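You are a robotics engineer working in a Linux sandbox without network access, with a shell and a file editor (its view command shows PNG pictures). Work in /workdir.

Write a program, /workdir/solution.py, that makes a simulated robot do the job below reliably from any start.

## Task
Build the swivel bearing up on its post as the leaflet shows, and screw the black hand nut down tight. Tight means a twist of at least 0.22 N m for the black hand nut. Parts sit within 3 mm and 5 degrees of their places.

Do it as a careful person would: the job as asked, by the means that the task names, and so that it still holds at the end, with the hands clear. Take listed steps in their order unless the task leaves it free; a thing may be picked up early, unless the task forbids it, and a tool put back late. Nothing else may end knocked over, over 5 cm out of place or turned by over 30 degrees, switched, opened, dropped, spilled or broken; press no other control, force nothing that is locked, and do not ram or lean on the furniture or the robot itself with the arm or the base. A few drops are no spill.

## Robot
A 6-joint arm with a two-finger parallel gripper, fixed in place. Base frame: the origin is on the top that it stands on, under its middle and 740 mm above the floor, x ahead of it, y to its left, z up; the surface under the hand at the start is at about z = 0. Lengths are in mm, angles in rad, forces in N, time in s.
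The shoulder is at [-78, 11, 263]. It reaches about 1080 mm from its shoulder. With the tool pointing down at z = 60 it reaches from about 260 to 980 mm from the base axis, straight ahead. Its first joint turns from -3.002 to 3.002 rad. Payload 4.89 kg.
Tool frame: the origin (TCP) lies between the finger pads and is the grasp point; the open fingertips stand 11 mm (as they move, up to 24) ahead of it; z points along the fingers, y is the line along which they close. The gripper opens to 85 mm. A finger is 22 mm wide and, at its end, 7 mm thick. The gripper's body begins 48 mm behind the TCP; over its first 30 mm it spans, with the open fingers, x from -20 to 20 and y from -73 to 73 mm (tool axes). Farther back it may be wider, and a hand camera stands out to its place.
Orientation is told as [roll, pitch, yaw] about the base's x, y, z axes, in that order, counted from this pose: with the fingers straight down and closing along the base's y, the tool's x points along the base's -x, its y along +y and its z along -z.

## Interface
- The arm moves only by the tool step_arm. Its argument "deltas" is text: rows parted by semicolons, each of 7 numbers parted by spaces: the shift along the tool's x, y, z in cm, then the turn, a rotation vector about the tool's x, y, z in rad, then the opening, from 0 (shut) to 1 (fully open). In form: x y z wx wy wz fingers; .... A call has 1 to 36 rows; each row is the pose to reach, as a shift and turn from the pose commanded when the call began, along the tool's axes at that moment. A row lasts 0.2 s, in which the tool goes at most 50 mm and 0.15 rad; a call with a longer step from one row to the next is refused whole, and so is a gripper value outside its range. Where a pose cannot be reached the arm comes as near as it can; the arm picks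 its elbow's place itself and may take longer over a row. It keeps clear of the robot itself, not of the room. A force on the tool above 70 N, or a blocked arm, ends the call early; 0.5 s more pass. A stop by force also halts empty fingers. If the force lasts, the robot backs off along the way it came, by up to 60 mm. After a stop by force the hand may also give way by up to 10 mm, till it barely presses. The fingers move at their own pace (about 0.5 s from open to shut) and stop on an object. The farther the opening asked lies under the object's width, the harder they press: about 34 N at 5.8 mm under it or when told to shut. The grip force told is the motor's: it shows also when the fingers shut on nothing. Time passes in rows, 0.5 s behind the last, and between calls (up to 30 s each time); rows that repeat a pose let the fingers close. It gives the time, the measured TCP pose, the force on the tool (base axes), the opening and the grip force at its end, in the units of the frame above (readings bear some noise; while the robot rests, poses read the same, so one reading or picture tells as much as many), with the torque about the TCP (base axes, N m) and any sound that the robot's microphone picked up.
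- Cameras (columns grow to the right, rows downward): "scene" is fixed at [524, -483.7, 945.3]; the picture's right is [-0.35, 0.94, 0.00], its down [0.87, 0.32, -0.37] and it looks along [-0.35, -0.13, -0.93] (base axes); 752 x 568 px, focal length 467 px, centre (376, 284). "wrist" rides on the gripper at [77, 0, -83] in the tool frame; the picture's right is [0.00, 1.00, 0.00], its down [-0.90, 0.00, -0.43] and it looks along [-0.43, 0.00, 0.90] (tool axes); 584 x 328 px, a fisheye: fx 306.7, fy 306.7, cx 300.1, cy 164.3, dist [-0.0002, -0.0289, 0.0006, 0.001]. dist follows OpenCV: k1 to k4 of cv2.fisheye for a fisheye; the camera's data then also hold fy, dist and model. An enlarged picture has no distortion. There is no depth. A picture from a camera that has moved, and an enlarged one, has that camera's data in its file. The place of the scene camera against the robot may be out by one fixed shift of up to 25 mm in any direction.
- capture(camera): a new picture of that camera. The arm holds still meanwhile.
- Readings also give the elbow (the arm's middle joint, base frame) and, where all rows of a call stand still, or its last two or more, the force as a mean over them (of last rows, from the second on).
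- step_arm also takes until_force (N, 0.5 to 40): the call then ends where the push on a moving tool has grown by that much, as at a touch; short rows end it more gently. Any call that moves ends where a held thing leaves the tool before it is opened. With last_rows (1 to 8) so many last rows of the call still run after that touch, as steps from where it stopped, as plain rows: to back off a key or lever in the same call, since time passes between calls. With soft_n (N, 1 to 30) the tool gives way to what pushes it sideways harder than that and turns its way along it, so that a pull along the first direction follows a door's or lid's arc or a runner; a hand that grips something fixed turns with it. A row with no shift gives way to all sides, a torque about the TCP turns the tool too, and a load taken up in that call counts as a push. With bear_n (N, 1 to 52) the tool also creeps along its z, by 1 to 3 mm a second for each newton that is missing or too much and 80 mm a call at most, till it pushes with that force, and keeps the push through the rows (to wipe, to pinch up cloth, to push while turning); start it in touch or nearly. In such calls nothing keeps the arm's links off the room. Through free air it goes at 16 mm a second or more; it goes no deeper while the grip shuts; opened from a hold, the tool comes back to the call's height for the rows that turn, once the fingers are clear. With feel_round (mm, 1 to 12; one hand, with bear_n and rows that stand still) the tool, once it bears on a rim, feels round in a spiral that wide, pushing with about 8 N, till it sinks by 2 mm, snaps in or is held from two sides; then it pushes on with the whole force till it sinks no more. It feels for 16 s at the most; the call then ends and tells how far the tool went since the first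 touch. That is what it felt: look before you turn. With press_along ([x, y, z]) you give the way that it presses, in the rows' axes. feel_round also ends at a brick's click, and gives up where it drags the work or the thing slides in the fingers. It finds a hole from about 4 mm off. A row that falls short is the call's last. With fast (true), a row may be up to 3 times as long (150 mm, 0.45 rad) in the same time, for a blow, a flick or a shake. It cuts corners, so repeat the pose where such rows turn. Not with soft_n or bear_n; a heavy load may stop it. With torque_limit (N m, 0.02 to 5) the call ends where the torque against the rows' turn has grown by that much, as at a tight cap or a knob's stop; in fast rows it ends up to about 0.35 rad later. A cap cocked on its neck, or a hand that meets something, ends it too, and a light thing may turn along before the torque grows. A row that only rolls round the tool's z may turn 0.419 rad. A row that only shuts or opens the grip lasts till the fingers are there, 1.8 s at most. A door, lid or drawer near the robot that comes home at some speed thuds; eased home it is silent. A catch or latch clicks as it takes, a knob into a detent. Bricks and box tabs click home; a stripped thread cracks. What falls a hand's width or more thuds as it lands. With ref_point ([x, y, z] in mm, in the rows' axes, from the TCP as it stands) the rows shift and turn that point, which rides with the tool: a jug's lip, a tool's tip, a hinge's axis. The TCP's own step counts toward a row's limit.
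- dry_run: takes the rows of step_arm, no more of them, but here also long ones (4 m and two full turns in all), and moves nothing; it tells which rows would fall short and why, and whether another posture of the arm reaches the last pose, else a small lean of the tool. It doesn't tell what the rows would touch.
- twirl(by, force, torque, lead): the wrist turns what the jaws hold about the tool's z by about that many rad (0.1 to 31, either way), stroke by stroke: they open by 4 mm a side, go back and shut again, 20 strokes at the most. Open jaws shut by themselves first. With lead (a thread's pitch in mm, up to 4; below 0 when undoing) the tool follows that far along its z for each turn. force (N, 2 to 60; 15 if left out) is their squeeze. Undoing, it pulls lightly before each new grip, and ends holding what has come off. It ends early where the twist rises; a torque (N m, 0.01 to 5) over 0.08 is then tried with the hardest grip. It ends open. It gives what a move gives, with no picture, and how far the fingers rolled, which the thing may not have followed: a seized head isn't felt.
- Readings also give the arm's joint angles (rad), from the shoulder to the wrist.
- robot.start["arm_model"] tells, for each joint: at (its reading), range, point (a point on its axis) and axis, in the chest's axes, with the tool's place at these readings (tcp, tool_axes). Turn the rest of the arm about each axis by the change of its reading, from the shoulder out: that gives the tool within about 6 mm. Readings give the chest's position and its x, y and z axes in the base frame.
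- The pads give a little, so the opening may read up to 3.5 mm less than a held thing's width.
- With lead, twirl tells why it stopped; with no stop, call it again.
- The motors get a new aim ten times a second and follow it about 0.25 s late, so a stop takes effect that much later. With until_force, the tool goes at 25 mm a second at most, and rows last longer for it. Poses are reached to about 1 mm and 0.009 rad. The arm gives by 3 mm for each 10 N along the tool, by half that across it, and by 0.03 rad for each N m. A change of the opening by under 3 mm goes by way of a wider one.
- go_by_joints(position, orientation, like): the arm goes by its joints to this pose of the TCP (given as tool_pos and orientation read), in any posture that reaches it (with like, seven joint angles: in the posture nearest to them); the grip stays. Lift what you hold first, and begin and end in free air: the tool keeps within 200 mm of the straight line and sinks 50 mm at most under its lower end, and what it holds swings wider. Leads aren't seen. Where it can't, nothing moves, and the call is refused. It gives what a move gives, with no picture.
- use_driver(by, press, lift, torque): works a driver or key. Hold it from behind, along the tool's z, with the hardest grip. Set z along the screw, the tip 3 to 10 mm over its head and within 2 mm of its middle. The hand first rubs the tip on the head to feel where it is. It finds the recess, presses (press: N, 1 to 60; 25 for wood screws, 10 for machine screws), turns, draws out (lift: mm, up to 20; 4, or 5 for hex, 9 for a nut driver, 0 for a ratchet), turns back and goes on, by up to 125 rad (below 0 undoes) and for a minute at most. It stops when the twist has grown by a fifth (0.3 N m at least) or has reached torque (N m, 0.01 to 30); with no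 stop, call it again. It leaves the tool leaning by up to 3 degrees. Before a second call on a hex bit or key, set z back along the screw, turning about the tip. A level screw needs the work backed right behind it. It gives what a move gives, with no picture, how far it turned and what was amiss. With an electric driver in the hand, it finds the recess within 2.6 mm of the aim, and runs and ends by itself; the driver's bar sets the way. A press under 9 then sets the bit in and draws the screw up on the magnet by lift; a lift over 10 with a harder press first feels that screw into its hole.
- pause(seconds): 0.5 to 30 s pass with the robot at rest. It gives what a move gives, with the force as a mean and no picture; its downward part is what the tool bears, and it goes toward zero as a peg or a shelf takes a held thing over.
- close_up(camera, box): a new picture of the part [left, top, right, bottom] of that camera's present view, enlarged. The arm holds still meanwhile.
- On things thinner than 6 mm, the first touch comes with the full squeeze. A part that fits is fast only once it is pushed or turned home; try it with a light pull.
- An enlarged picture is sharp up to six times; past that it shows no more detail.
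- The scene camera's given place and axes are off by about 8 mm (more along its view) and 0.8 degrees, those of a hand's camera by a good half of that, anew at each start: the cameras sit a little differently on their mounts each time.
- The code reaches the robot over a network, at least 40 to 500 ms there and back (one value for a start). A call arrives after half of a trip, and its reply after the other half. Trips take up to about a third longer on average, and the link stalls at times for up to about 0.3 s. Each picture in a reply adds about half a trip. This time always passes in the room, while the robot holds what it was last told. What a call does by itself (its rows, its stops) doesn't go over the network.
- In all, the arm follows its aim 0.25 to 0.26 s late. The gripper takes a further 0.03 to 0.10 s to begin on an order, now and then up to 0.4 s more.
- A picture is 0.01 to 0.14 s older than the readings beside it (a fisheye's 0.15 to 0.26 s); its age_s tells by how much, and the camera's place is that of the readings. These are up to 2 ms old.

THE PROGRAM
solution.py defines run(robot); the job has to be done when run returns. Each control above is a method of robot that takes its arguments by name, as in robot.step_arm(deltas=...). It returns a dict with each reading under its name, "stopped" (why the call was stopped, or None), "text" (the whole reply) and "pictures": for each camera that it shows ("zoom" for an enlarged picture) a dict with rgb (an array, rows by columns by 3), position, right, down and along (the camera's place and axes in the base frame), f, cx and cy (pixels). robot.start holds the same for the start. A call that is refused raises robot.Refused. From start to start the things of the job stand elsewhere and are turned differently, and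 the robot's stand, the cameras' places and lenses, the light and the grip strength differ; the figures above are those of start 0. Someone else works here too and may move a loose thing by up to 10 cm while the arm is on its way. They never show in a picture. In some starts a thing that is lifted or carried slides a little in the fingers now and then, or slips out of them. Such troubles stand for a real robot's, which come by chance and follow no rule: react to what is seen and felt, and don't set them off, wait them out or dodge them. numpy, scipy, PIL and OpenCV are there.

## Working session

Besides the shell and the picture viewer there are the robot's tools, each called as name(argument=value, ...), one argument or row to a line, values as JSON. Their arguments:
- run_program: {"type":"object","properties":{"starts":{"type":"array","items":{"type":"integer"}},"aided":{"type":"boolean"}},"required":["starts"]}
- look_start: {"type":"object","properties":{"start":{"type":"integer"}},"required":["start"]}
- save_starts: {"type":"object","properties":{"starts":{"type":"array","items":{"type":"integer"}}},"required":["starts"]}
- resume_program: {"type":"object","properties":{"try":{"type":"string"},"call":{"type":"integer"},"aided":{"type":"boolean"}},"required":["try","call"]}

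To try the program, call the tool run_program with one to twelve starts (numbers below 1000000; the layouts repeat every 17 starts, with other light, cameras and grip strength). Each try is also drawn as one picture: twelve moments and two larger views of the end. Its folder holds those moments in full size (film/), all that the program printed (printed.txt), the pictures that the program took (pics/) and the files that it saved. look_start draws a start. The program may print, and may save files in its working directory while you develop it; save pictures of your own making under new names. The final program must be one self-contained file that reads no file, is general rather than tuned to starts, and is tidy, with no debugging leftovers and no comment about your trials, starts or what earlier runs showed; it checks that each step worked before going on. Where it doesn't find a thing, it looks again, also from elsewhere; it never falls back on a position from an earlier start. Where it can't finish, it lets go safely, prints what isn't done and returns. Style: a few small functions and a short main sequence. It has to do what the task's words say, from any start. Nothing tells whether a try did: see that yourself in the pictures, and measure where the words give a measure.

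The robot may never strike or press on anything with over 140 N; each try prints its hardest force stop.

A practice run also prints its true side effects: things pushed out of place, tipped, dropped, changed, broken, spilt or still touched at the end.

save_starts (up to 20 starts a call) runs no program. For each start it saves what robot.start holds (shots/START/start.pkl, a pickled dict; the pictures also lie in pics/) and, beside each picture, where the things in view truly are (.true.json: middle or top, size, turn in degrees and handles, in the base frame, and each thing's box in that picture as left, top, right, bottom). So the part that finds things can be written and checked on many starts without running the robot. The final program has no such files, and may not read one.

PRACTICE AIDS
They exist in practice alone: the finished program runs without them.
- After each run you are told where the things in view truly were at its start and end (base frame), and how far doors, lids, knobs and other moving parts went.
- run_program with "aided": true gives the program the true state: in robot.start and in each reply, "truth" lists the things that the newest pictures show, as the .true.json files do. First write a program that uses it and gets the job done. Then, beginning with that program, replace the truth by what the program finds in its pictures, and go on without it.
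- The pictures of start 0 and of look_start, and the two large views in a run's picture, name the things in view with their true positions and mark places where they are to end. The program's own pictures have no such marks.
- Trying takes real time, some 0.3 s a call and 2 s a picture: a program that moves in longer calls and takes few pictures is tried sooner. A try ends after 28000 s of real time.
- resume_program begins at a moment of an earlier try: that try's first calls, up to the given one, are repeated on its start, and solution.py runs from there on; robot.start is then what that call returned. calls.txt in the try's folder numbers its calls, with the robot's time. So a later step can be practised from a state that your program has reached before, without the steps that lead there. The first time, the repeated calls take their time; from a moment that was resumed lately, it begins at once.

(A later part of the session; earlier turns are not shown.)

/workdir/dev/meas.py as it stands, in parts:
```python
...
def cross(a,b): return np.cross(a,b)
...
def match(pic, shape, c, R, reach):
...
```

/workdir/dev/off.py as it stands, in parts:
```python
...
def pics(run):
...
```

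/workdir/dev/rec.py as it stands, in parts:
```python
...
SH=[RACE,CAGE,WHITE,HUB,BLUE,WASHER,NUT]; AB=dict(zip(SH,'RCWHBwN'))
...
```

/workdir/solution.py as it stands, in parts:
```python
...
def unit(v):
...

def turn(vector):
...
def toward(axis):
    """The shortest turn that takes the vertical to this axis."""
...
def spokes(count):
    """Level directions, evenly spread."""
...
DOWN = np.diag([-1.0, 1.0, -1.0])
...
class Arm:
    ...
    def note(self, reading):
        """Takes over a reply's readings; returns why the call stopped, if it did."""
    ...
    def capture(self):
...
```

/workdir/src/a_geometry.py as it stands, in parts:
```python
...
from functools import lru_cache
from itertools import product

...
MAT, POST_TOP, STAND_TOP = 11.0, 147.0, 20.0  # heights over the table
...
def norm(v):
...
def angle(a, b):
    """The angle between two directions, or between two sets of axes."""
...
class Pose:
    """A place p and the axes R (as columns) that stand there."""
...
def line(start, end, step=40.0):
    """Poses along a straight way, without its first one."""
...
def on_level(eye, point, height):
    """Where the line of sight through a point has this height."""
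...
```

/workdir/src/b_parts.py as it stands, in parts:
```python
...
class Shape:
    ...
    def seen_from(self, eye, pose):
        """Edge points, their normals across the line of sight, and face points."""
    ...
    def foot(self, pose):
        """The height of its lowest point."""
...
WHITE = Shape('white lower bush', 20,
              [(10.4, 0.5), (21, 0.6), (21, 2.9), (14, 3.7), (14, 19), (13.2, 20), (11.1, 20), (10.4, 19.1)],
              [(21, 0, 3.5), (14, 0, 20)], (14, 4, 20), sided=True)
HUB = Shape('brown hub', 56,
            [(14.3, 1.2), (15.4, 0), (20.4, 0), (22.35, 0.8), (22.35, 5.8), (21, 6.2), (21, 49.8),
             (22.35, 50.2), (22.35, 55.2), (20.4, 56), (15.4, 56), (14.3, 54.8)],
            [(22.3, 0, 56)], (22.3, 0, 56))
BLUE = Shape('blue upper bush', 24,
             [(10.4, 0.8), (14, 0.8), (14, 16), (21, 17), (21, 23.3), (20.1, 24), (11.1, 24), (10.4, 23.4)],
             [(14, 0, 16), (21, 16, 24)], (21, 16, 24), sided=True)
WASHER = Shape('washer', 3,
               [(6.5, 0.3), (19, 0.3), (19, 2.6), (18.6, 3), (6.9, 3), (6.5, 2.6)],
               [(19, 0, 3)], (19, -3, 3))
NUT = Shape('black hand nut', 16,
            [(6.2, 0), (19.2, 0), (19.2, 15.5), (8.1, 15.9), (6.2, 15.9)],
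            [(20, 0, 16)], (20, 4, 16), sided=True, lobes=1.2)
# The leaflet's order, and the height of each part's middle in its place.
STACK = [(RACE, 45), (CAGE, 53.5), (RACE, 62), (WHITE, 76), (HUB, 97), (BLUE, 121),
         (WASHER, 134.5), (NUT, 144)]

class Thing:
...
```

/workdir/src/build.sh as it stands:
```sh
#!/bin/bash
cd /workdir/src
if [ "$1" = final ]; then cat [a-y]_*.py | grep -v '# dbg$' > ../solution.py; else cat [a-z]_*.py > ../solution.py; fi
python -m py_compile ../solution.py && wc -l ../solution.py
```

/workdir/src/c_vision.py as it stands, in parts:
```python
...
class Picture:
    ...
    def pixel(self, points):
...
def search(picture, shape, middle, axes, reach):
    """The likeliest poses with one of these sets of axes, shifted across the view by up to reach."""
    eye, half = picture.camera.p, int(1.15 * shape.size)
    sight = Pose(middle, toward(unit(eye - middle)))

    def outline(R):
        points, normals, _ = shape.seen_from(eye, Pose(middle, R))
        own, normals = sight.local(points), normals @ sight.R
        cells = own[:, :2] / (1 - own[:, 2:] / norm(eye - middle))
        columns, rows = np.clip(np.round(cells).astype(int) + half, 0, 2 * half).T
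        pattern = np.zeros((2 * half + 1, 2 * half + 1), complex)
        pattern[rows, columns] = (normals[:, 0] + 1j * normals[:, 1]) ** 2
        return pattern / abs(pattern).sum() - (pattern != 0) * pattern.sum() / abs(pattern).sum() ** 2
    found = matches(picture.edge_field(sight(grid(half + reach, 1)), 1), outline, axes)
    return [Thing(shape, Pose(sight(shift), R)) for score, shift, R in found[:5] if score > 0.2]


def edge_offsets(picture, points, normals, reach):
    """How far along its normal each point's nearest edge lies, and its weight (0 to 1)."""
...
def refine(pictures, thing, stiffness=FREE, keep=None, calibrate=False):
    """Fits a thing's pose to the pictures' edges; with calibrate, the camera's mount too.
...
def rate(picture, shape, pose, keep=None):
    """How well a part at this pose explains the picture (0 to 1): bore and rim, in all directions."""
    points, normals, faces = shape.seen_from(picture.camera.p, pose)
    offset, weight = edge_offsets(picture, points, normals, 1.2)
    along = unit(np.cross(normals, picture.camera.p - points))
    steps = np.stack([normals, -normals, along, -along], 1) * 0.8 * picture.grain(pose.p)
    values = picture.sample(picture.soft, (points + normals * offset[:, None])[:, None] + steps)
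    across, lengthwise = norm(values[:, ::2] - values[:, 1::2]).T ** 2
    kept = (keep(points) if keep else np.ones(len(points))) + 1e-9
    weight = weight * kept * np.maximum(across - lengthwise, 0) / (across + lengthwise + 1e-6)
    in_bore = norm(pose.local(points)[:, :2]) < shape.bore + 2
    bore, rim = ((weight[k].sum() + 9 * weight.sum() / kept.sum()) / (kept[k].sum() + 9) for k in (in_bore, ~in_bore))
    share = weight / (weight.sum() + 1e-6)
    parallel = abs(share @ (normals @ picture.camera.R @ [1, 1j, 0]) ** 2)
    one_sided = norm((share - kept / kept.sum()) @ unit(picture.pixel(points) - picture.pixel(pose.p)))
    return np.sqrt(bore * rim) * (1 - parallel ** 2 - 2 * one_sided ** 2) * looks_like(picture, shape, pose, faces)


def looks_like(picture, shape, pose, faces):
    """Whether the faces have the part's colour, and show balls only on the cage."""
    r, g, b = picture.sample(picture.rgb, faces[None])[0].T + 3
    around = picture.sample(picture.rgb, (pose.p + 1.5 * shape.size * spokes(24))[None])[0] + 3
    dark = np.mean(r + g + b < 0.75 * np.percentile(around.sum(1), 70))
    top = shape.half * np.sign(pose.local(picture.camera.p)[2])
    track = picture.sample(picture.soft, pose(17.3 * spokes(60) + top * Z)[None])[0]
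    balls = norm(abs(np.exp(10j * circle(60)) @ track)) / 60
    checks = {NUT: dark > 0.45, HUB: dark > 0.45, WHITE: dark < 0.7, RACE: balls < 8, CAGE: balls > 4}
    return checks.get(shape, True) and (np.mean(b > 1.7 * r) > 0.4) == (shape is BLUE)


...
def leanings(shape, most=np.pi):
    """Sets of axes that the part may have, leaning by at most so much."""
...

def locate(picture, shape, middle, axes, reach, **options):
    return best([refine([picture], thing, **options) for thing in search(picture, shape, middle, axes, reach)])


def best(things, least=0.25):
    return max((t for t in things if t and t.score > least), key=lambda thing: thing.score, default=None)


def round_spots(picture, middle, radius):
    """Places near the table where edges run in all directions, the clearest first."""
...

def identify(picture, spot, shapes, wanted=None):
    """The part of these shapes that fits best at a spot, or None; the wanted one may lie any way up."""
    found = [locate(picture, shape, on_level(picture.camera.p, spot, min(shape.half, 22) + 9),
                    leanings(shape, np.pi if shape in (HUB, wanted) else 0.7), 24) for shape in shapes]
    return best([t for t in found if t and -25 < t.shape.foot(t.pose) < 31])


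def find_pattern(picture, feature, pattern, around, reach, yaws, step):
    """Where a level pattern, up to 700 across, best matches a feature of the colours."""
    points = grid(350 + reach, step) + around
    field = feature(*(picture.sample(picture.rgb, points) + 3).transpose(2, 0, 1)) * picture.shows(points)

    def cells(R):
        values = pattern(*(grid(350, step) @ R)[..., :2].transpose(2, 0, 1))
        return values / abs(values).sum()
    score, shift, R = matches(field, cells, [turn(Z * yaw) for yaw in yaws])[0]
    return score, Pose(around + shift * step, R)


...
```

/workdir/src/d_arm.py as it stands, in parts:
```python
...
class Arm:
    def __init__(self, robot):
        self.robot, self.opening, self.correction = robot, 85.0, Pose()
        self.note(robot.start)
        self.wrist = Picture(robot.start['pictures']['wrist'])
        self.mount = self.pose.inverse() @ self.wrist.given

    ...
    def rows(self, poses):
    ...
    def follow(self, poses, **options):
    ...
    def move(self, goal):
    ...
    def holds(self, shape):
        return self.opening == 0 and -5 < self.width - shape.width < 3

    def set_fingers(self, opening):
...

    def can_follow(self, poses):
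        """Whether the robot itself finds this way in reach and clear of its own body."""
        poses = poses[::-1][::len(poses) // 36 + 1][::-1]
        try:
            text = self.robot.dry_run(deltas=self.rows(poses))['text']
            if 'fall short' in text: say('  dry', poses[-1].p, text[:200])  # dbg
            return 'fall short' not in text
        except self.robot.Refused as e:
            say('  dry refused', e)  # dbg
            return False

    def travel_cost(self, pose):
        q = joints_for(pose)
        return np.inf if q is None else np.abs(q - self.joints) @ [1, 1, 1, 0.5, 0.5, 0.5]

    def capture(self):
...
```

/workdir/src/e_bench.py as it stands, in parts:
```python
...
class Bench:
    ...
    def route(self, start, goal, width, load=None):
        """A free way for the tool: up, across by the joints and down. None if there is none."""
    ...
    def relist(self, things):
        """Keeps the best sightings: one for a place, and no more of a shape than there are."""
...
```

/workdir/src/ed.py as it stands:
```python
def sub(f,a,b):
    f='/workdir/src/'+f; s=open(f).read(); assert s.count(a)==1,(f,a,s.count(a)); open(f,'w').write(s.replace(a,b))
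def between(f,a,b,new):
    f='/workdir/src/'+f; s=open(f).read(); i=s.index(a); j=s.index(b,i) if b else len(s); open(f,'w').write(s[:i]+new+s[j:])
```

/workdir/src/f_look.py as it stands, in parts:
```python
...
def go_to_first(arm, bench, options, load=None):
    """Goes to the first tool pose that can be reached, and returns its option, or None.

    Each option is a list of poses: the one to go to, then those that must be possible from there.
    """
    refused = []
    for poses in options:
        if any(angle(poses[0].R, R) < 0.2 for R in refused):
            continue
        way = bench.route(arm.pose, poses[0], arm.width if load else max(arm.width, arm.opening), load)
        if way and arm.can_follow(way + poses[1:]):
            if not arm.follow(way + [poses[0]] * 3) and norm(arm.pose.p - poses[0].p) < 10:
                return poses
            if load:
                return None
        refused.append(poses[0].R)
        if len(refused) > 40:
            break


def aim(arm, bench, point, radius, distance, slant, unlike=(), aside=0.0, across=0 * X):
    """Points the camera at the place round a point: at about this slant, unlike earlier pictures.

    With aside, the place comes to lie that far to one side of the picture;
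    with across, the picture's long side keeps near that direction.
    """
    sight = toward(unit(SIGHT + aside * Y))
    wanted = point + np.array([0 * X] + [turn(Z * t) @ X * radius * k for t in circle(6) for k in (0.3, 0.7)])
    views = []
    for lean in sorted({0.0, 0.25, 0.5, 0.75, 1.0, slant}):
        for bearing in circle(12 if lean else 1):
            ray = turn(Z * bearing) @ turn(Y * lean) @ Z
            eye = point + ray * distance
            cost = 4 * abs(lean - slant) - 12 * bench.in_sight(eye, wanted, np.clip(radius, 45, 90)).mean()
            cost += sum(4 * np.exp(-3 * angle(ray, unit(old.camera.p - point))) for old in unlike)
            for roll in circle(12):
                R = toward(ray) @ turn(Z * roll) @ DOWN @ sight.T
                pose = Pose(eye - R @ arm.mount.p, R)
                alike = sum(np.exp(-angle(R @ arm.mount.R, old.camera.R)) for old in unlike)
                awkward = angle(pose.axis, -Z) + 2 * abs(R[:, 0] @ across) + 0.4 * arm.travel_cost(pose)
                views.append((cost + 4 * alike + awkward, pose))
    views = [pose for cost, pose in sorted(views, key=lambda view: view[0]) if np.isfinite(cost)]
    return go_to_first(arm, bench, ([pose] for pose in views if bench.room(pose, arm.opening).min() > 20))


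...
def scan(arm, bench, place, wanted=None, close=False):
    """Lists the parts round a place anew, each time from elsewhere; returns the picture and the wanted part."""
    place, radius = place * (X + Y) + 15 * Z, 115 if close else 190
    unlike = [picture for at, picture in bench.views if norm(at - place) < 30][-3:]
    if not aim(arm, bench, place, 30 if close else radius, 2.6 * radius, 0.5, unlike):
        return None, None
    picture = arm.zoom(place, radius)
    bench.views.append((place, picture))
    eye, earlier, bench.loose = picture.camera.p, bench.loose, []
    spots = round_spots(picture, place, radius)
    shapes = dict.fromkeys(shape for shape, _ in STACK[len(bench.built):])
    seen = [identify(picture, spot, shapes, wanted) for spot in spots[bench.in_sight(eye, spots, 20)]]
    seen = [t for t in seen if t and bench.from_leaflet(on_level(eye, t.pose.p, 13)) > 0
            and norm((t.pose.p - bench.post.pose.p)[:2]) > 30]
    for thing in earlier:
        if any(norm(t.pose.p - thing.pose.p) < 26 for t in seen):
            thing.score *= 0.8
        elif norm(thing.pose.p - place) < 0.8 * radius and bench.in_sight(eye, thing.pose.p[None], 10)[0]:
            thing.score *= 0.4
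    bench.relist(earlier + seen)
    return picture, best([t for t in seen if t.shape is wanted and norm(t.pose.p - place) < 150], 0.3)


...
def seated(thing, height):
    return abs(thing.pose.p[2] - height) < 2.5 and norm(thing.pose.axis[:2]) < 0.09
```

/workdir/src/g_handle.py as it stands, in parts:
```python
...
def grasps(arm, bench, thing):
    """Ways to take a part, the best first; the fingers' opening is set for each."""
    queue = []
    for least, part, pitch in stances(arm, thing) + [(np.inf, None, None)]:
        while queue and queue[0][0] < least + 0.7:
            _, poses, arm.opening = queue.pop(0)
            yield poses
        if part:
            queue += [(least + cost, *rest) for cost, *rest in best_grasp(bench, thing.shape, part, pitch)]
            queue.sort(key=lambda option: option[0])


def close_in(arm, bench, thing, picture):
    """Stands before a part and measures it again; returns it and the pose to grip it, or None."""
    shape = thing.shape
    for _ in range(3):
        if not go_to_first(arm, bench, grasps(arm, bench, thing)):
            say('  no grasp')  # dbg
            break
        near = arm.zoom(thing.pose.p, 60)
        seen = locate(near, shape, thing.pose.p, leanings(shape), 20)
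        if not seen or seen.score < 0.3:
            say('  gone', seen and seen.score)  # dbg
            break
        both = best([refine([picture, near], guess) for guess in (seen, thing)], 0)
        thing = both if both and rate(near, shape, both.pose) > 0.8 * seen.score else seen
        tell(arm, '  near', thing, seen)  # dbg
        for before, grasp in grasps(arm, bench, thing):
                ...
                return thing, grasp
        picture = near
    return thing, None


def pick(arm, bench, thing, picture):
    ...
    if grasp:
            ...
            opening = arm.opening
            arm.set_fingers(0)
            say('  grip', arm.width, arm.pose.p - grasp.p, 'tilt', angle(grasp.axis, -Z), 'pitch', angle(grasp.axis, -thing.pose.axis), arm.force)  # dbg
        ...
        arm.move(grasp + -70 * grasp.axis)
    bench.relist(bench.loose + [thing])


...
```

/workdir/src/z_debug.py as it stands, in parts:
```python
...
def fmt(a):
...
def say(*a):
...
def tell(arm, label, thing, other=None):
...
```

View /workdir/pics/m.png

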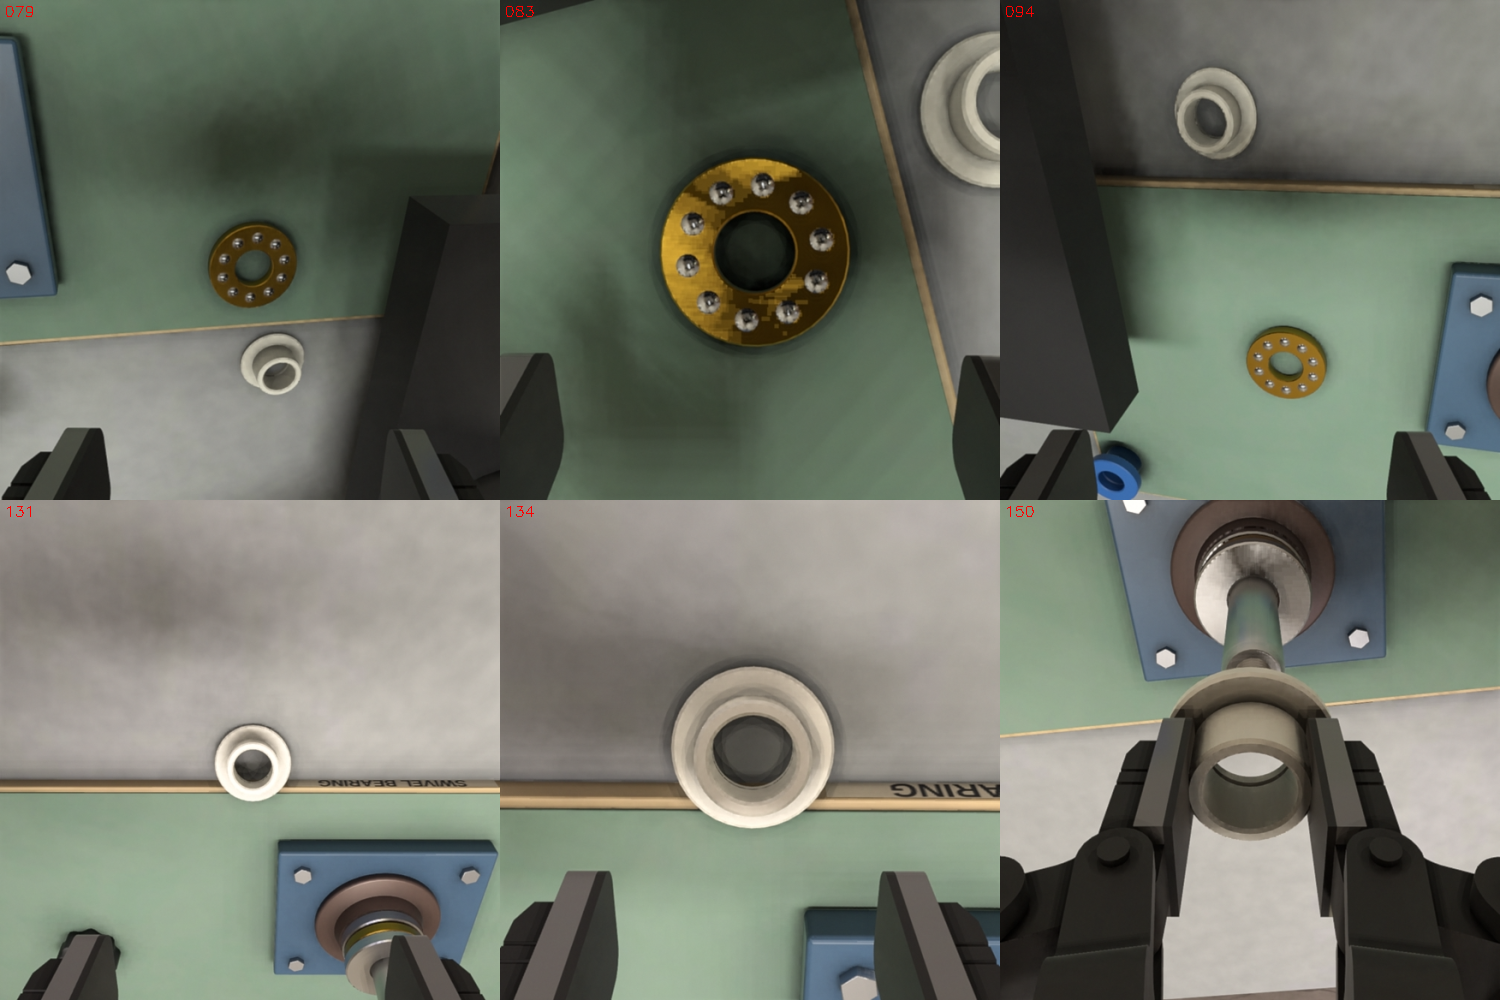

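```bash
cd /workdir/src; python3 - <<'EOF'
from ed import *
sub('c_vision.py','''    return [Thing(shape, Pose(sight(shift), R)) for score, shift, R in found[:5] if score > 0.2]
''','''    unlike = [match for match in found[4:] if angle(match[2][:, 2], found[0][2][:, 2]) > 0.6]
    upright = [match for match in found[4:] if match[2][2, 2] > 0.8]
    return [Thing(shape, Pose(sight(shift), R)) for score, shift, R in found[:4] + unlike[:2] + upright[:2] if score > 0.2]
''')
sub('c_vision.py','''    points, normals, faces = shape.seen_from(picture.camera.p, pose)
    offset, weight = edge_offsets(picture, points, normals, 1.2)''','''    points, normals, _ = shape.seen_from(picture.camera.p, pose)
    offset, weight = edge_offsets(picture, points, normals, 1.2)''')
sub('c_vision.py',' * looks_like(picture, shape, pose, faces)\n','\n')
sub('c_vision.py','''def looks_like(picture, shape, pose, faces):
    """Whether the faces have the part's colour, and show balls only on the cage."""
''','''def looks_like(picture, shape, pose):
    """Whether the faces have the part's colour, and show balls only on the cage."""
    faces = shape.seen_from(picture.camera.p, pose)[2]
''')
sub('c_vision.py',' WHITE: dark < 0.7,','')
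between('c_vision.py','def identify','def find_pattern','''def likeliest(picture, things, highest=31):
    """The best of these fits that looks right and could rest so; upright ones are likelier."""
    things = [Thing(t.shape, t.pose, t.score * (0.85 if t.shape.sided and t.pose.axis[2] < 0.7 else 1)) for t in things
              if -0.045 * norm(t.pose.p - picture.camera.p) < t.shape.foot(t.pose) < highest]
    return best(t for t in things if t.score > 0.25 and looks_like(picture, t.shape, t.pose))


def identify(picture, spot, shapes, wanted=None):
    """The part of these shapes that fits best at a spot, or None; the wanted one may lie any way up."""
    guesses = [search(picture, shape, on_level(picture.camera.p, spot, min(shape.half, 22) + 9),
                      leanings(shape, np.pi if shape in (HUB, wanted) else 0.7), 24) for shape in shapes]
    return likeliest(picture, [refine([picture], guess) for guess in sum(guesses, [])])


''')
between('g_handle.py','        seen = locate(near','        picture = near\n','''        guesses = search(near, shape, thing.pose.p, leanings(shape), 20) + [thing]
        seen, both = (likeliest(near, [refine(views, guess) for guess in guesses], POST_TOP + 9)
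                      for views in ([near], [picture, near]))
        if not seen or seen.score < 0.35:
            say('  gone', seen and seen.score)  # dbg
            return None, None
        thing = both if both and rate(near, shape, both.pose) > 0.8 * seen.score else seen
        tell(arm, '  near', thing, seen)  # dbg
        for before, grasp in grasps(arm, bench, thing):
            if norm(before.p - arm.pose.p) > 25 or angle(before.R, arm.pose.R) > 0.3:
                break
            if arm.can_follow(line(arm.pose, before) + [grasp]):
                arm.move(before)
                return thing, grasp
''')
sub('g_handle.py','''            _, poses, arm.opening = queue.pop(0)
            yield poses
''','''            _, poses, arm.opening = queue.pop(0)
            if not arm.was_refused(poses[-1]):
                yield poses
''')
sub('g_handle.py',"arm.set_fingers(0)","arm.set_fingers(shape.width - 9)")
sub('g_handle.py',"    bench.relist(bench.loose + [thing])\n","    bench.relist(bench.loose + [Thing(thing.shape, thing.pose, 0.25)])\n")
sub('g_handle.py',"            return None, None\n","            break\n")
sub('d_arm.py',"return self.opening == 0 and -5 <","return self.opening < shape.width and -5 <")
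sub('d_arm.py',"self.robot, self.opening, self.correction = robot, 85.0, Pose()","self.robot, self.opening, self.correction, self.refused = robot, 85.0, Pose(), []")
between('d_arm.py','    def can_follow','    def travel_cost','''    def can_follow(self, poses):
        """Whether the robot itself finds this way in reach and clear of its own body."""
        try:
            text = self.robot.dry_run(deltas=self.rows(poses[::-1][::len(poses) // 36 + 1][::-1]))['text']
        except self.robot.Refused:
            text = 'fall short'
        if 'fall short' in text:
            say('  dry', poses[-1].p, text[25:70])  # dbg
            self.refused = self.refused[-60:] + [poses[-1]]
        return 'fall short' not in text

    def was_refused(self, pose):
        return any(angle(pose.R, old.R) < 0.19 and norm(pose.p - old.p) < 12 for old in self.refused)

''')
between('f_look.py','    refused = []\n','def aim(','''    for poses in islice((poses for poses in options if not arm.was_refused(poses[-1])), 80):
        way = bench.route(arm.pose, poses[0], arm.width if load else max(arm.width, arm.opening), load)
        if way and arm.can_follow(way + poses[1:]):
            if not arm.follow(way + [poses[0]] * 3) and norm(arm.pose.p - poses[0].p) < 10:
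                return poses
            if load:
                return None


''')
sub('a_geometry.py','import product','import islice, product')
sub('b_parts.py','''(HUB, 97), (BLUE, 121),
         (WASHER, 134.5), (NUT, 144)]''','''(HUB, 97.5), (BLUE, 121.5),
         (WASHER, 135), (NUT, 144.5)]''')
sub('f_look.py','< 2.5 and norm(thing.pose.axis[:2]) < 0.09','< 3 and norm(thing.pose.axis[:2]) < 0.09')
EOF
./build.sh; cd ../dev; cat > t.py <<'EOF'
from rec import *
for run,k,sh in [('018_start4',23,WHITE),('018_start2',39,NUT)]:
    P=pics(run); a,n=P[k],P[k+1]; sp=round_spots(a,a.log['point'],115); sp=sp[norm(sp-a.log['point']).argmin()]
    t=identify(a,sp,SH,sh); print(fmt([t.shape.name,t.score,t.pose.p,t.pose.axis]))
    g=search(n,sh,t.pose.p,leanings(sh),20)+[t]
    for v in ([n],[a,n]):
        r=[refine(v,x) for x in g]; print([fmt([x.score,x.pose.axis[2],sh.foot(x.pose)]) for x in r]); t2=likeliest(n,r); print(fmt([t2.score,t2.pose.p,t2.pose.axis]))
print([ (i,p.log['call']) for i,p in enumerate(P)][-4:])
EOF
python3 t.py
```

```text
1164 ../solution.py
white lower bush 0.56 [389.1 -56.8 7.4] [0.00 -0.61 -0.79]
['0.77 -0.95 -14.34', '0.74 -0.94 -14.62', '0.72 -0.89 -15.69', '0.79 -0.86 -16.18', '0.58 0.90 -3.48', '0.56 0.90 -3.23', '0.58 0.90 -3.48', '0.56 0.90 -3.23', '0.79 -0.86 -16.24']
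0.58 [390.3 -52.7 14.6] [0.11 0.42 0.90]
['0.65 -0.95 -14.21', '0.64 -0.94 -14.44', '0.61 -0.90 -15.86', '0.67 -0.83 -16.13', '0.52 0.89 -4.70', '0.51 0.89 -4.30', '0.52 0.89 -4.70', '0.51 0.89 -4.30', '0.68 -0.83 -16.10']
0.52 [390.1 -52.8 13.9] [0.10 0.45 0.89]
black hand nut 0.76 [361.3 -10.4 8.3] [0.23 0.42 0.88]
['0.74 0.94 -0.36', '0.75 0.94 -0.41', '0.75 -0.94 -0.61', '0.37 0.60 -11.54', '0.42 -0.66 -6.29', '0.43 -0.65 -7.52', '0.74 0.94 -0.30', '0.73 0.94 -0.28', '0.40 0.96 -0.62']
0.75 [364.8 -6.9 14.0] [0.00 0.35 0.94]
['0.71 0.94 -0.81', '0.71 0.93 -0.89', '0.70 -0.94 -1.14', '0.36 0.55 -7.40', '0.31 -0.59 -5.71', '0.27 -0.60 -5.46', '0.72 0.94 -0.61', '0.60 0.96 -0.90', '0.50 0.90 -5.13']
0.72 [364.7 -7.2 13.9] [-0.01 0.35 0.94]
[(41, 201), (42, 204), (43, 212), (44, 222)]
```

```bash
cd /workdir/src; python3 - <<'EOF'
from ed import *
between('c_vision.py','def locate','def best(','''def fits(pictures, guesses, **options):
    """Fits of these guesses, and of the best ones again after a slight tilt, since double edges mislead."""
    first = sorted((refine(pictures, guess, **options) for guess in guesses), key=lambda thing: -thing.score)
    seeds = dict.fromkeys(first[:1] + [t for t in first if t.pose.axis[2] > 0.8][:1])
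    return first + [refine(pictures, Thing(t.shape, t.pose @ Pose(R=turn(0.14 * way))), **options)
                    for t in seeds if t.score > 0.25 for way in spokes(5)]


def locate(picture, shape, middle, axes, reach, **options):
    return best(fits([picture], search(picture, shape, middle, axes, reach), **options))


''')
sub('c_vision.py',"[refine([picture], guess) for guess in sum(guesses, [])])","fits([picture], sum(guesses, [])))")
sub('g_handle.py','''(likeliest(near, [refine(views, guess) for guess in guesses], POST_TOP + 9)
                      for views in ([near], [picture, near]))''','''(likeliest(near, fits(views, guesses), POST_TOP + 9) for views in ([near], [picture, near]))''')
EOF
./build.sh; cd ../dev; sed -i 's/r=\[refine(v,x) for x in g\]; print(.*); t2=/r=fits(v,g); t2=/' t.py; python3 t.py
cat > ../solution_test.py <<'EOF'

def run(robot):
    arm=Arm(robot); arm.opening=0
    p=arm.pose
    arm.move(p+150*Z); 
    eye=np.array([524,-484,945.]); goal=Pose([560,-230,600.],DOWN)
    arm.move(Pose([560,-200,450.],arm.pose.R))
    for d in ([0.1,-0.8,0.6],[0.7,-0.4,0.6]):
        R=toward(unit(np.array(d)))@toward(arm.pose.axis).T@arm.pose.R
        ax=np.cross(arm.pose.axis,unit(np.array(d))); R=turn(unit(ax)*angle(arm.pose.axis,unit(np.array(d))))@arm.pose.R
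        try: arm.note(robot.go_by_joints(position=[560,-330,680],orientation=Rotation.from_matrix(R@DOWN).as_euler('xyz').tolist()))
        except robot.Refused as e: print(e); continue
        sc=Picture(robot.capture(camera='scene')['pictures']['scene']); u=sc.pixel(arm.pose([0,0,20]))
        robot.close_up(camera='scene',box=[int(v) for v in (*(u-65),*(u+65))]); break
EOF
cd ..; cat solution_test.py >> solution.py
```

```text
1171 ../solution.py
white lower bush 0.56 [389.1 -56.8 7.4] [0.00 -0.61 -0.79]
0.80 [389.2 -53.5 15.3] [-0.00 0.32 0.95]
0.54 [389.6 -52.4 13.3] [0.05 0.52 0.86]
black hand nut 0.77 [361.3 -10.5 8.2] [0.23 0.42 0.88]
0.75 [364.7 -7.0 14.0] [0.00 0.35 0.94]
0.72 [364.7 -7.2 13.9] [-0.00 0.35 0.94]
[(41, 201), (42, 204), (43, 212), (44, 222)]
```

resume_program(
  try="018_start2",
  call=211,
  aided=true,
)

```text
start 2: the program crashed; ended at 497 s after 0 calls; force stops 0; side effects: sw nut is still touched; picture: runs/019_start2/film.png
truly, at the start (base frame, mm): steel bearing race middle [429.0, -237.0, 15.0], turned 57.0 degrees; brass ball cage middle [230.0, -246.0, 16.0], turned -82.0 degrees; steel bearing race middle [739.0, -273.0, 14.0], turned 12.0 degrees; white lower bush middle [312.0, -216.0, 21.0], turned 19.0 degrees; brown swivel hub middle [652.0, 12.0, 28.0], turned 72.0 degrees; blue upper bush middle [545.0, -200.0, 23.0], turned -177.0 degrees; wide top washer middle [690.0, -195.0, 22.0], turned 0.0 degrees; black hand nut middle [364.0, -6.0, 14.0], turned -140.0 degrees; swivel leaflet middle [438.0, -423.0, 133.0], turned 179.0 degrees; swivel post middle [470.0, -110.0, 79.0], turned -180.0 degrees; swivel job board middle [470.0, -145.0, 13.0], turned -180.0 degrees
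truly, at the end (base frame, mm): steel bearing race middle [470.0, -110.0, 45.0], turned 77.0 degrees; steel bearing race middle [470.0, -110.0, 62.0], turned 17.0 degrees; brown swivel hub middle [470.0, -110.0, 98.0], turned 48.0 degrees; blue upper bush middle [470.0, -110.0, 122.0], turned 177.0 degrees; wide top washer middle [470.0, -109.0, 136.0], turned 3.0 degrees; black hand nut middle [471.0, -111.0, 174.0], turned -160.0 degrees; swivel post middle [470.0, -110.0, 79.0], turned -180.0 degrees; swivel job board middle [470.0, -145.0, 13.0], turned -180.0 degrees; swivel leaflet middle [438.0, -423.0, 133.0], turned 179.0 degrees
Traceback (most recent call last):
  File "solution.py", line 1174, in run
    arm=Arm(robot); arm.opening=0
  File "solution.py", line 541, in __init__
    self.wrist = Picture(robot.start['pictures']['wrist'])
                         ~~~~~~~~~~~~~~~~~~~~~~~^^^^^^^^^
KeyError: 'wrist'
```

```bash
cd /workdir/src && ./build.sh && wc -l *.py && cat build.sh && cat a_geometry.py b_parts.py
```

```text
1171 ../solution.py
  111 a_geometry.py
  112 b_parts.py
  243 c_vision.py
  156 d_arm.py
   77 e_bench.py
    4 ed.py
  169 f_look.py
  164 g_handle.py
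   98 h_main.py
   41 z_debug.py
 1175 total
#!/bin/bash
cd /workdir/src
if [ "$1" = final ]; then cat [a-y]_*.py | grep -v '# dbg$' > ../solution.py; else cat [a-z]_*.py > ../solution.py; fi
python -m py_compile ../solution.py && wc -l ../solution.py
"""Builds the swivel bearing on its post and screws the hand nut down.

Lengths are in mm, angles in rad, forces in N. All things are found with the
wrist camera, by fitting their known outlines to the edges in its pictures.
"""
from functools import lru_cache
from itertools import islice, product

import cv2
import numpy as np
from scipy import fft
from scipy.spatial.transform import Rotation

X, Y, Z = np.eye(3)
MAT, POST_TOP, STAND_TOP = 11.0, 147.0, 20.0  # heights over the table


class Stuck(Exception):
    """A step could not be done."""


# ---------------------------------------------------------------- geometry

def norm(v):
    return np.sqrt((v * v).sum(-1))


def unit(v):
    return v / (norm(v)[..., None] + 1e-12)


def turn(vector):
    return cv2.Rodrigues(np.asarray(vector, float))[0]


def angle(a, b):
    """The angle between two directions, or between two sets of axes."""
    cos = a @ b if a.ndim == 1 else (np.sum(a * b) - 1) / 2
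    return np.arccos(np.clip(cos, -1, 1))


def toward(axis):
    """The shortest turn that takes the vertical to this axis."""
    return turn(unit(np.cross(Z, axis) + 1e-9 * X) * angle(Z, axis))


def circle(count):
    return np.arange(count) * 2 * np.pi / count


def spokes(count):
    """Level directions, evenly spread."""
    return np.outer(np.cos(circle(count)), X) + np.outer(np.sin(circle(count)), Y)


def grid(half, step):
    """A level square of points round the origin; rows grow with y."""
    ticks = np.arange(-int(half / step), int(half / step) + 1) * step
    return ticks[None, :, None] * X + ticks[:, None, None] * Y


class Pose:
    """A place p and the axes R (as columns) that stand there."""

    def __init__(self, p=(0, 0, 0), R=np.eye(3)):
        self.p, self.R, self.axis = np.asarray(p, float), R, R[:, 2]

    def __call__(self, points):
        return np.asarray(points) @ self.R.T + self.p

    def __matmul__(self, other):
        return Pose(self(other.p), self.R @ other.R)

    def __add__(self, shift):
        return Pose(self.p + shift, self.R)

    def local(self, points):
        return (points - self.p) @ self.R

    def inverse(self):
        return Pose(-self.p @ self.R, self.R.T)

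    def turned(self, vector):
        return Pose(self.p, turn(vector) @ self.R)


def line(start, end, step=40.0):
    """Poses along a straight way, without its first one."""
    twist = Rotation.from_matrix(end.R @ start.R.T).as_rotvec()
    count = int(max(norm(end.p - start.p) / step, norm(twist) / 0.13)) + 1
    return [start.turned(twist * k) + (end.p - start.p) * k
            for k in np.arange(1, count + 1) / count]


def on_level(eye, point, height):
    """Where the line of sight through a point has this height."""
    return point + (eye - point) * (height - point[2]) / (eye - point)[2]


def box_distance(points, middle, half):
    over = np.abs(points - middle) - half
    return norm(np.maximum(over, 0)) + np.minimum(over.max(-1), 0)


def drum_distance(points, radius, low, high):
    """Distance from an upright cylinder round the origin."""
    out = norm(points[..., :2]) - radius
    over = np.maximum(low - points[..., 2], points[..., 2] - high)
    return np.where((out > 0) & (over > 0), np.hypot(out, over), np.maximum(out, over))


# --------------------------------------------------------------- the parts

class Shape:
    """A round part, with its origin at half its height.

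    outline: the (radius, height) corners of its section.
    drums: (radius, low, high) cylinders that enclose it.
    band: the cylinder on which it is gripped.
    sided: whether it matters which end is up. lobes: their depth on its rim.
    """

    def __init__(self, name, height, outline, drums, band=(0, 0, 0), sided=False, lobes=0.0):
        self.name, self.sided, self.lobes = name, sided, lobes
        self.half = height / 2
        self.outline = np.array(outline, float) - [0, self.half]
        self.drums = [(r, low - self.half, high - self.half) for r, low, high in drums]
        self.width, self.band = 2 * band[0], np.outer(np.linspace(*band[1:], 25) - self.half, Z)
        self.size, self.bore = norm(self.outline).max() + lobes, self.outline[:, 0].min()
        solid = np.zeros((1600, 500), np.uint8)
        cv2.fillPoly(solid, [np.int32(np.round((self.outline + [0, 100]) * 8))], 1)
        self.solid = cv2.erode(solid, np.ones((3, 3)))

    def unhidden(self, points, eye):
        depths = np.r_[0.5, 1, 1.6, 2.4, 3.4, np.arange(5, 60, 2.5), np.arange(60, 140, 6)]
        way = points[:, None] + unit(eye - points)[:, None] * depths[:, None]
        rows = np.clip((way[..., 2] + 100) * 8 + 0.5, 0, 1599).astype(int)
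        columns = np.clip(norm(way[..., :2]) * 8 + 0.5, 0, 499).astype(int)
        return ~self.solid[rows, columns].any(1)

    @lru_cache(maxsize=None)
    def aspect(self, degrees, distance):
        """Edge points, their directions and face points as seen from the side of +x."""
        eye = turn(Y * np.radians(degrees)) @ Z * distance
        points, directions, faces = [], [], []
        for (r, z), (r2, z2) in zip(self.outline, np.roll(self.outline, -1, 0)):
            out = spokes(int(4.2 * r) + 1)
            if r > 0:
                points.append(r * out + z * Z)
                directions.append(np.cross(Z, out))
            if np.hypot(r2 - r, z2 - z) > 3:
                faces.append(out[::3] * (r + r2) / 2 + Z * (z + z2) / 2)
            if abs(r2 - r) < 0.3 and z2 - z > 2 and eye[0] > r + 1:
                for side in (-1, 1):
                    flank = turn(Z * side * np.arccos(r / eye[0])) @ X * r
                    points.append(flank + np.outer(np.arange(z + 0.7, z2, 1.2), Z))
                    directions.append(0 * points[-1] + Z)
        points, directions, faces = map(np.vstack, (points, directions, faces))
        seen = self.unhidden(points, eye)
        return points[seen], directions[seen], faces[self.unhidden(faces, eye)]

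    def seen_from(self, eye, pose):
        """Edge points, their normals across the line of sight, and face points."""
        own = pose.local(eye)
        distance = 1.2 ** round(np.log(norm(own)) / np.log(1.2))
        aspect = self.aspect(2 * round(np.degrees(angle(unit(own), Z)) / 2), distance)
        spin = turn(Z * np.arctan2(own[1], own[0]))
        points, directions, faces = (a @ spin.T for a in aspect)
        if self.lobes:
            out = unit(points * (X + Y)) * (norm(points[:, :2]) > 15)[:, None]
            phase = 8 * np.arctan2(points[:, 1:2], points[:, :1])
            points = points + self.lobes * np.cos(phase) * out
            directions = directions - 0.42 * self.lobes * np.sin(phase) * out * (directions[:, 2:] == 0)
        points = pose(points)
        return points, unit(np.cross(eye - points, directions @ pose.R.T)), pose(faces)

    def foot(self, pose):
        """The height of its lowest point."""
        rise, spread = pose.axis[2], norm(pose.axis[:2])
        return pose.p[2] + min(min(low * rise, high * rise) - r * spread for r, low, high in self.drums)


POST = Shape('post', 136,
             [(0, 13.8), (40.1, 13.8), (40.3, 15.9), (27.9, 20.7), (26, 30), (9.95, 29.6), (9.9, 118.2),
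              (8.7, 121.1), (5.85, 120), (5.95, 132.9), (4.9, 135), (0, 135)],
             [(40, 0, 21), (28, 0, 30), (10, 0, 122), (6, 0, 136)], sided=True)
RACE = Shape('steel race', 8,
             [(10.4, 0.6), (25, 0.6), (25, 7.1), (24.1, 8), (11.2, 8), (10.4, 7.1)],
             [(25, 0, 8)], (25, 0, 8))
CAGE = Shape('brass ball cage', 9,
             [(10.4, 1.3), (23.9, 1.3), (23.9, 7.8), (23.4, 8.4), (10.8, 8.4), (10.4, 7.8)],
             [(24, 0, 9)], (24, 1, 8))
WHITE = Shape('white lower bush', 20,
              [(10.4, 0.5), (21, 0.6), (21, 2.9), (14, 3.7), (14, 19), (13.2, 20), (11.1, 20), (10.4, 19.1)],
              [(21, 0, 3.5), (14, 0, 20)], (14, 4, 20), sided=True)
HUB = Shape('brown hub', 56,
            [(14.3, 1.2), (15.4, 0), (20.4, 0), (22.35, 0.8), (22.35, 5.8), (21, 6.2), (21, 49.8),
             (22.35, 50.2), (22.35, 55.2), (20.4, 56), (15.4, 56), (14.3, 54.8)],
            [(22.3, 0, 56)], (22.3, 0, 56))
BLUE = Shape('blue upper bush', 24,
             [(10.4, 0.8), (14, 0.8), (14, 16), (21, 17), (21, 23.3), (20.1, 24), (11.1, 24), (10.4, 23.4)],
             [(14, 0, 16), (21, 16, 24)], (21, 16, 24), sided=True)
WASHER = Shape('washer', 3,
               [(6.5, 0.3), (19, 0.3), (19, 2.6), (18.6, 3), (6.9, 3), (6.5, 2.6)],
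               [(19, 0, 3)], (19, -3, 3))
NUT = Shape('black hand nut', 16,
            [(6.2, 0), (19.2, 0), (19.2, 15.5), (8.1, 15.9), (6.2, 15.9)],
            [(20, 0, 16)], (20, 4, 16), sided=True, lobes=1.2)

# The leaflet's order, and the height of each part's middle in its place.
STACK = [(RACE, 45), (CAGE, 53.5), (RACE, 62), (WHITE, 76), (HUB, 97.5), (BLUE, 121.5),
         (WASHER, 135), (NUT, 144.5)]


class Thing:
    def __init__(self, shape, pose, score=1.0):
        self.shape, self.pose, self.score = shape, pose, score

    def distance(self, points):
        own = self.pose.local(points)
        return np.min([drum_distance(own, *drum) for drum in self.shape.drums], 0)
```

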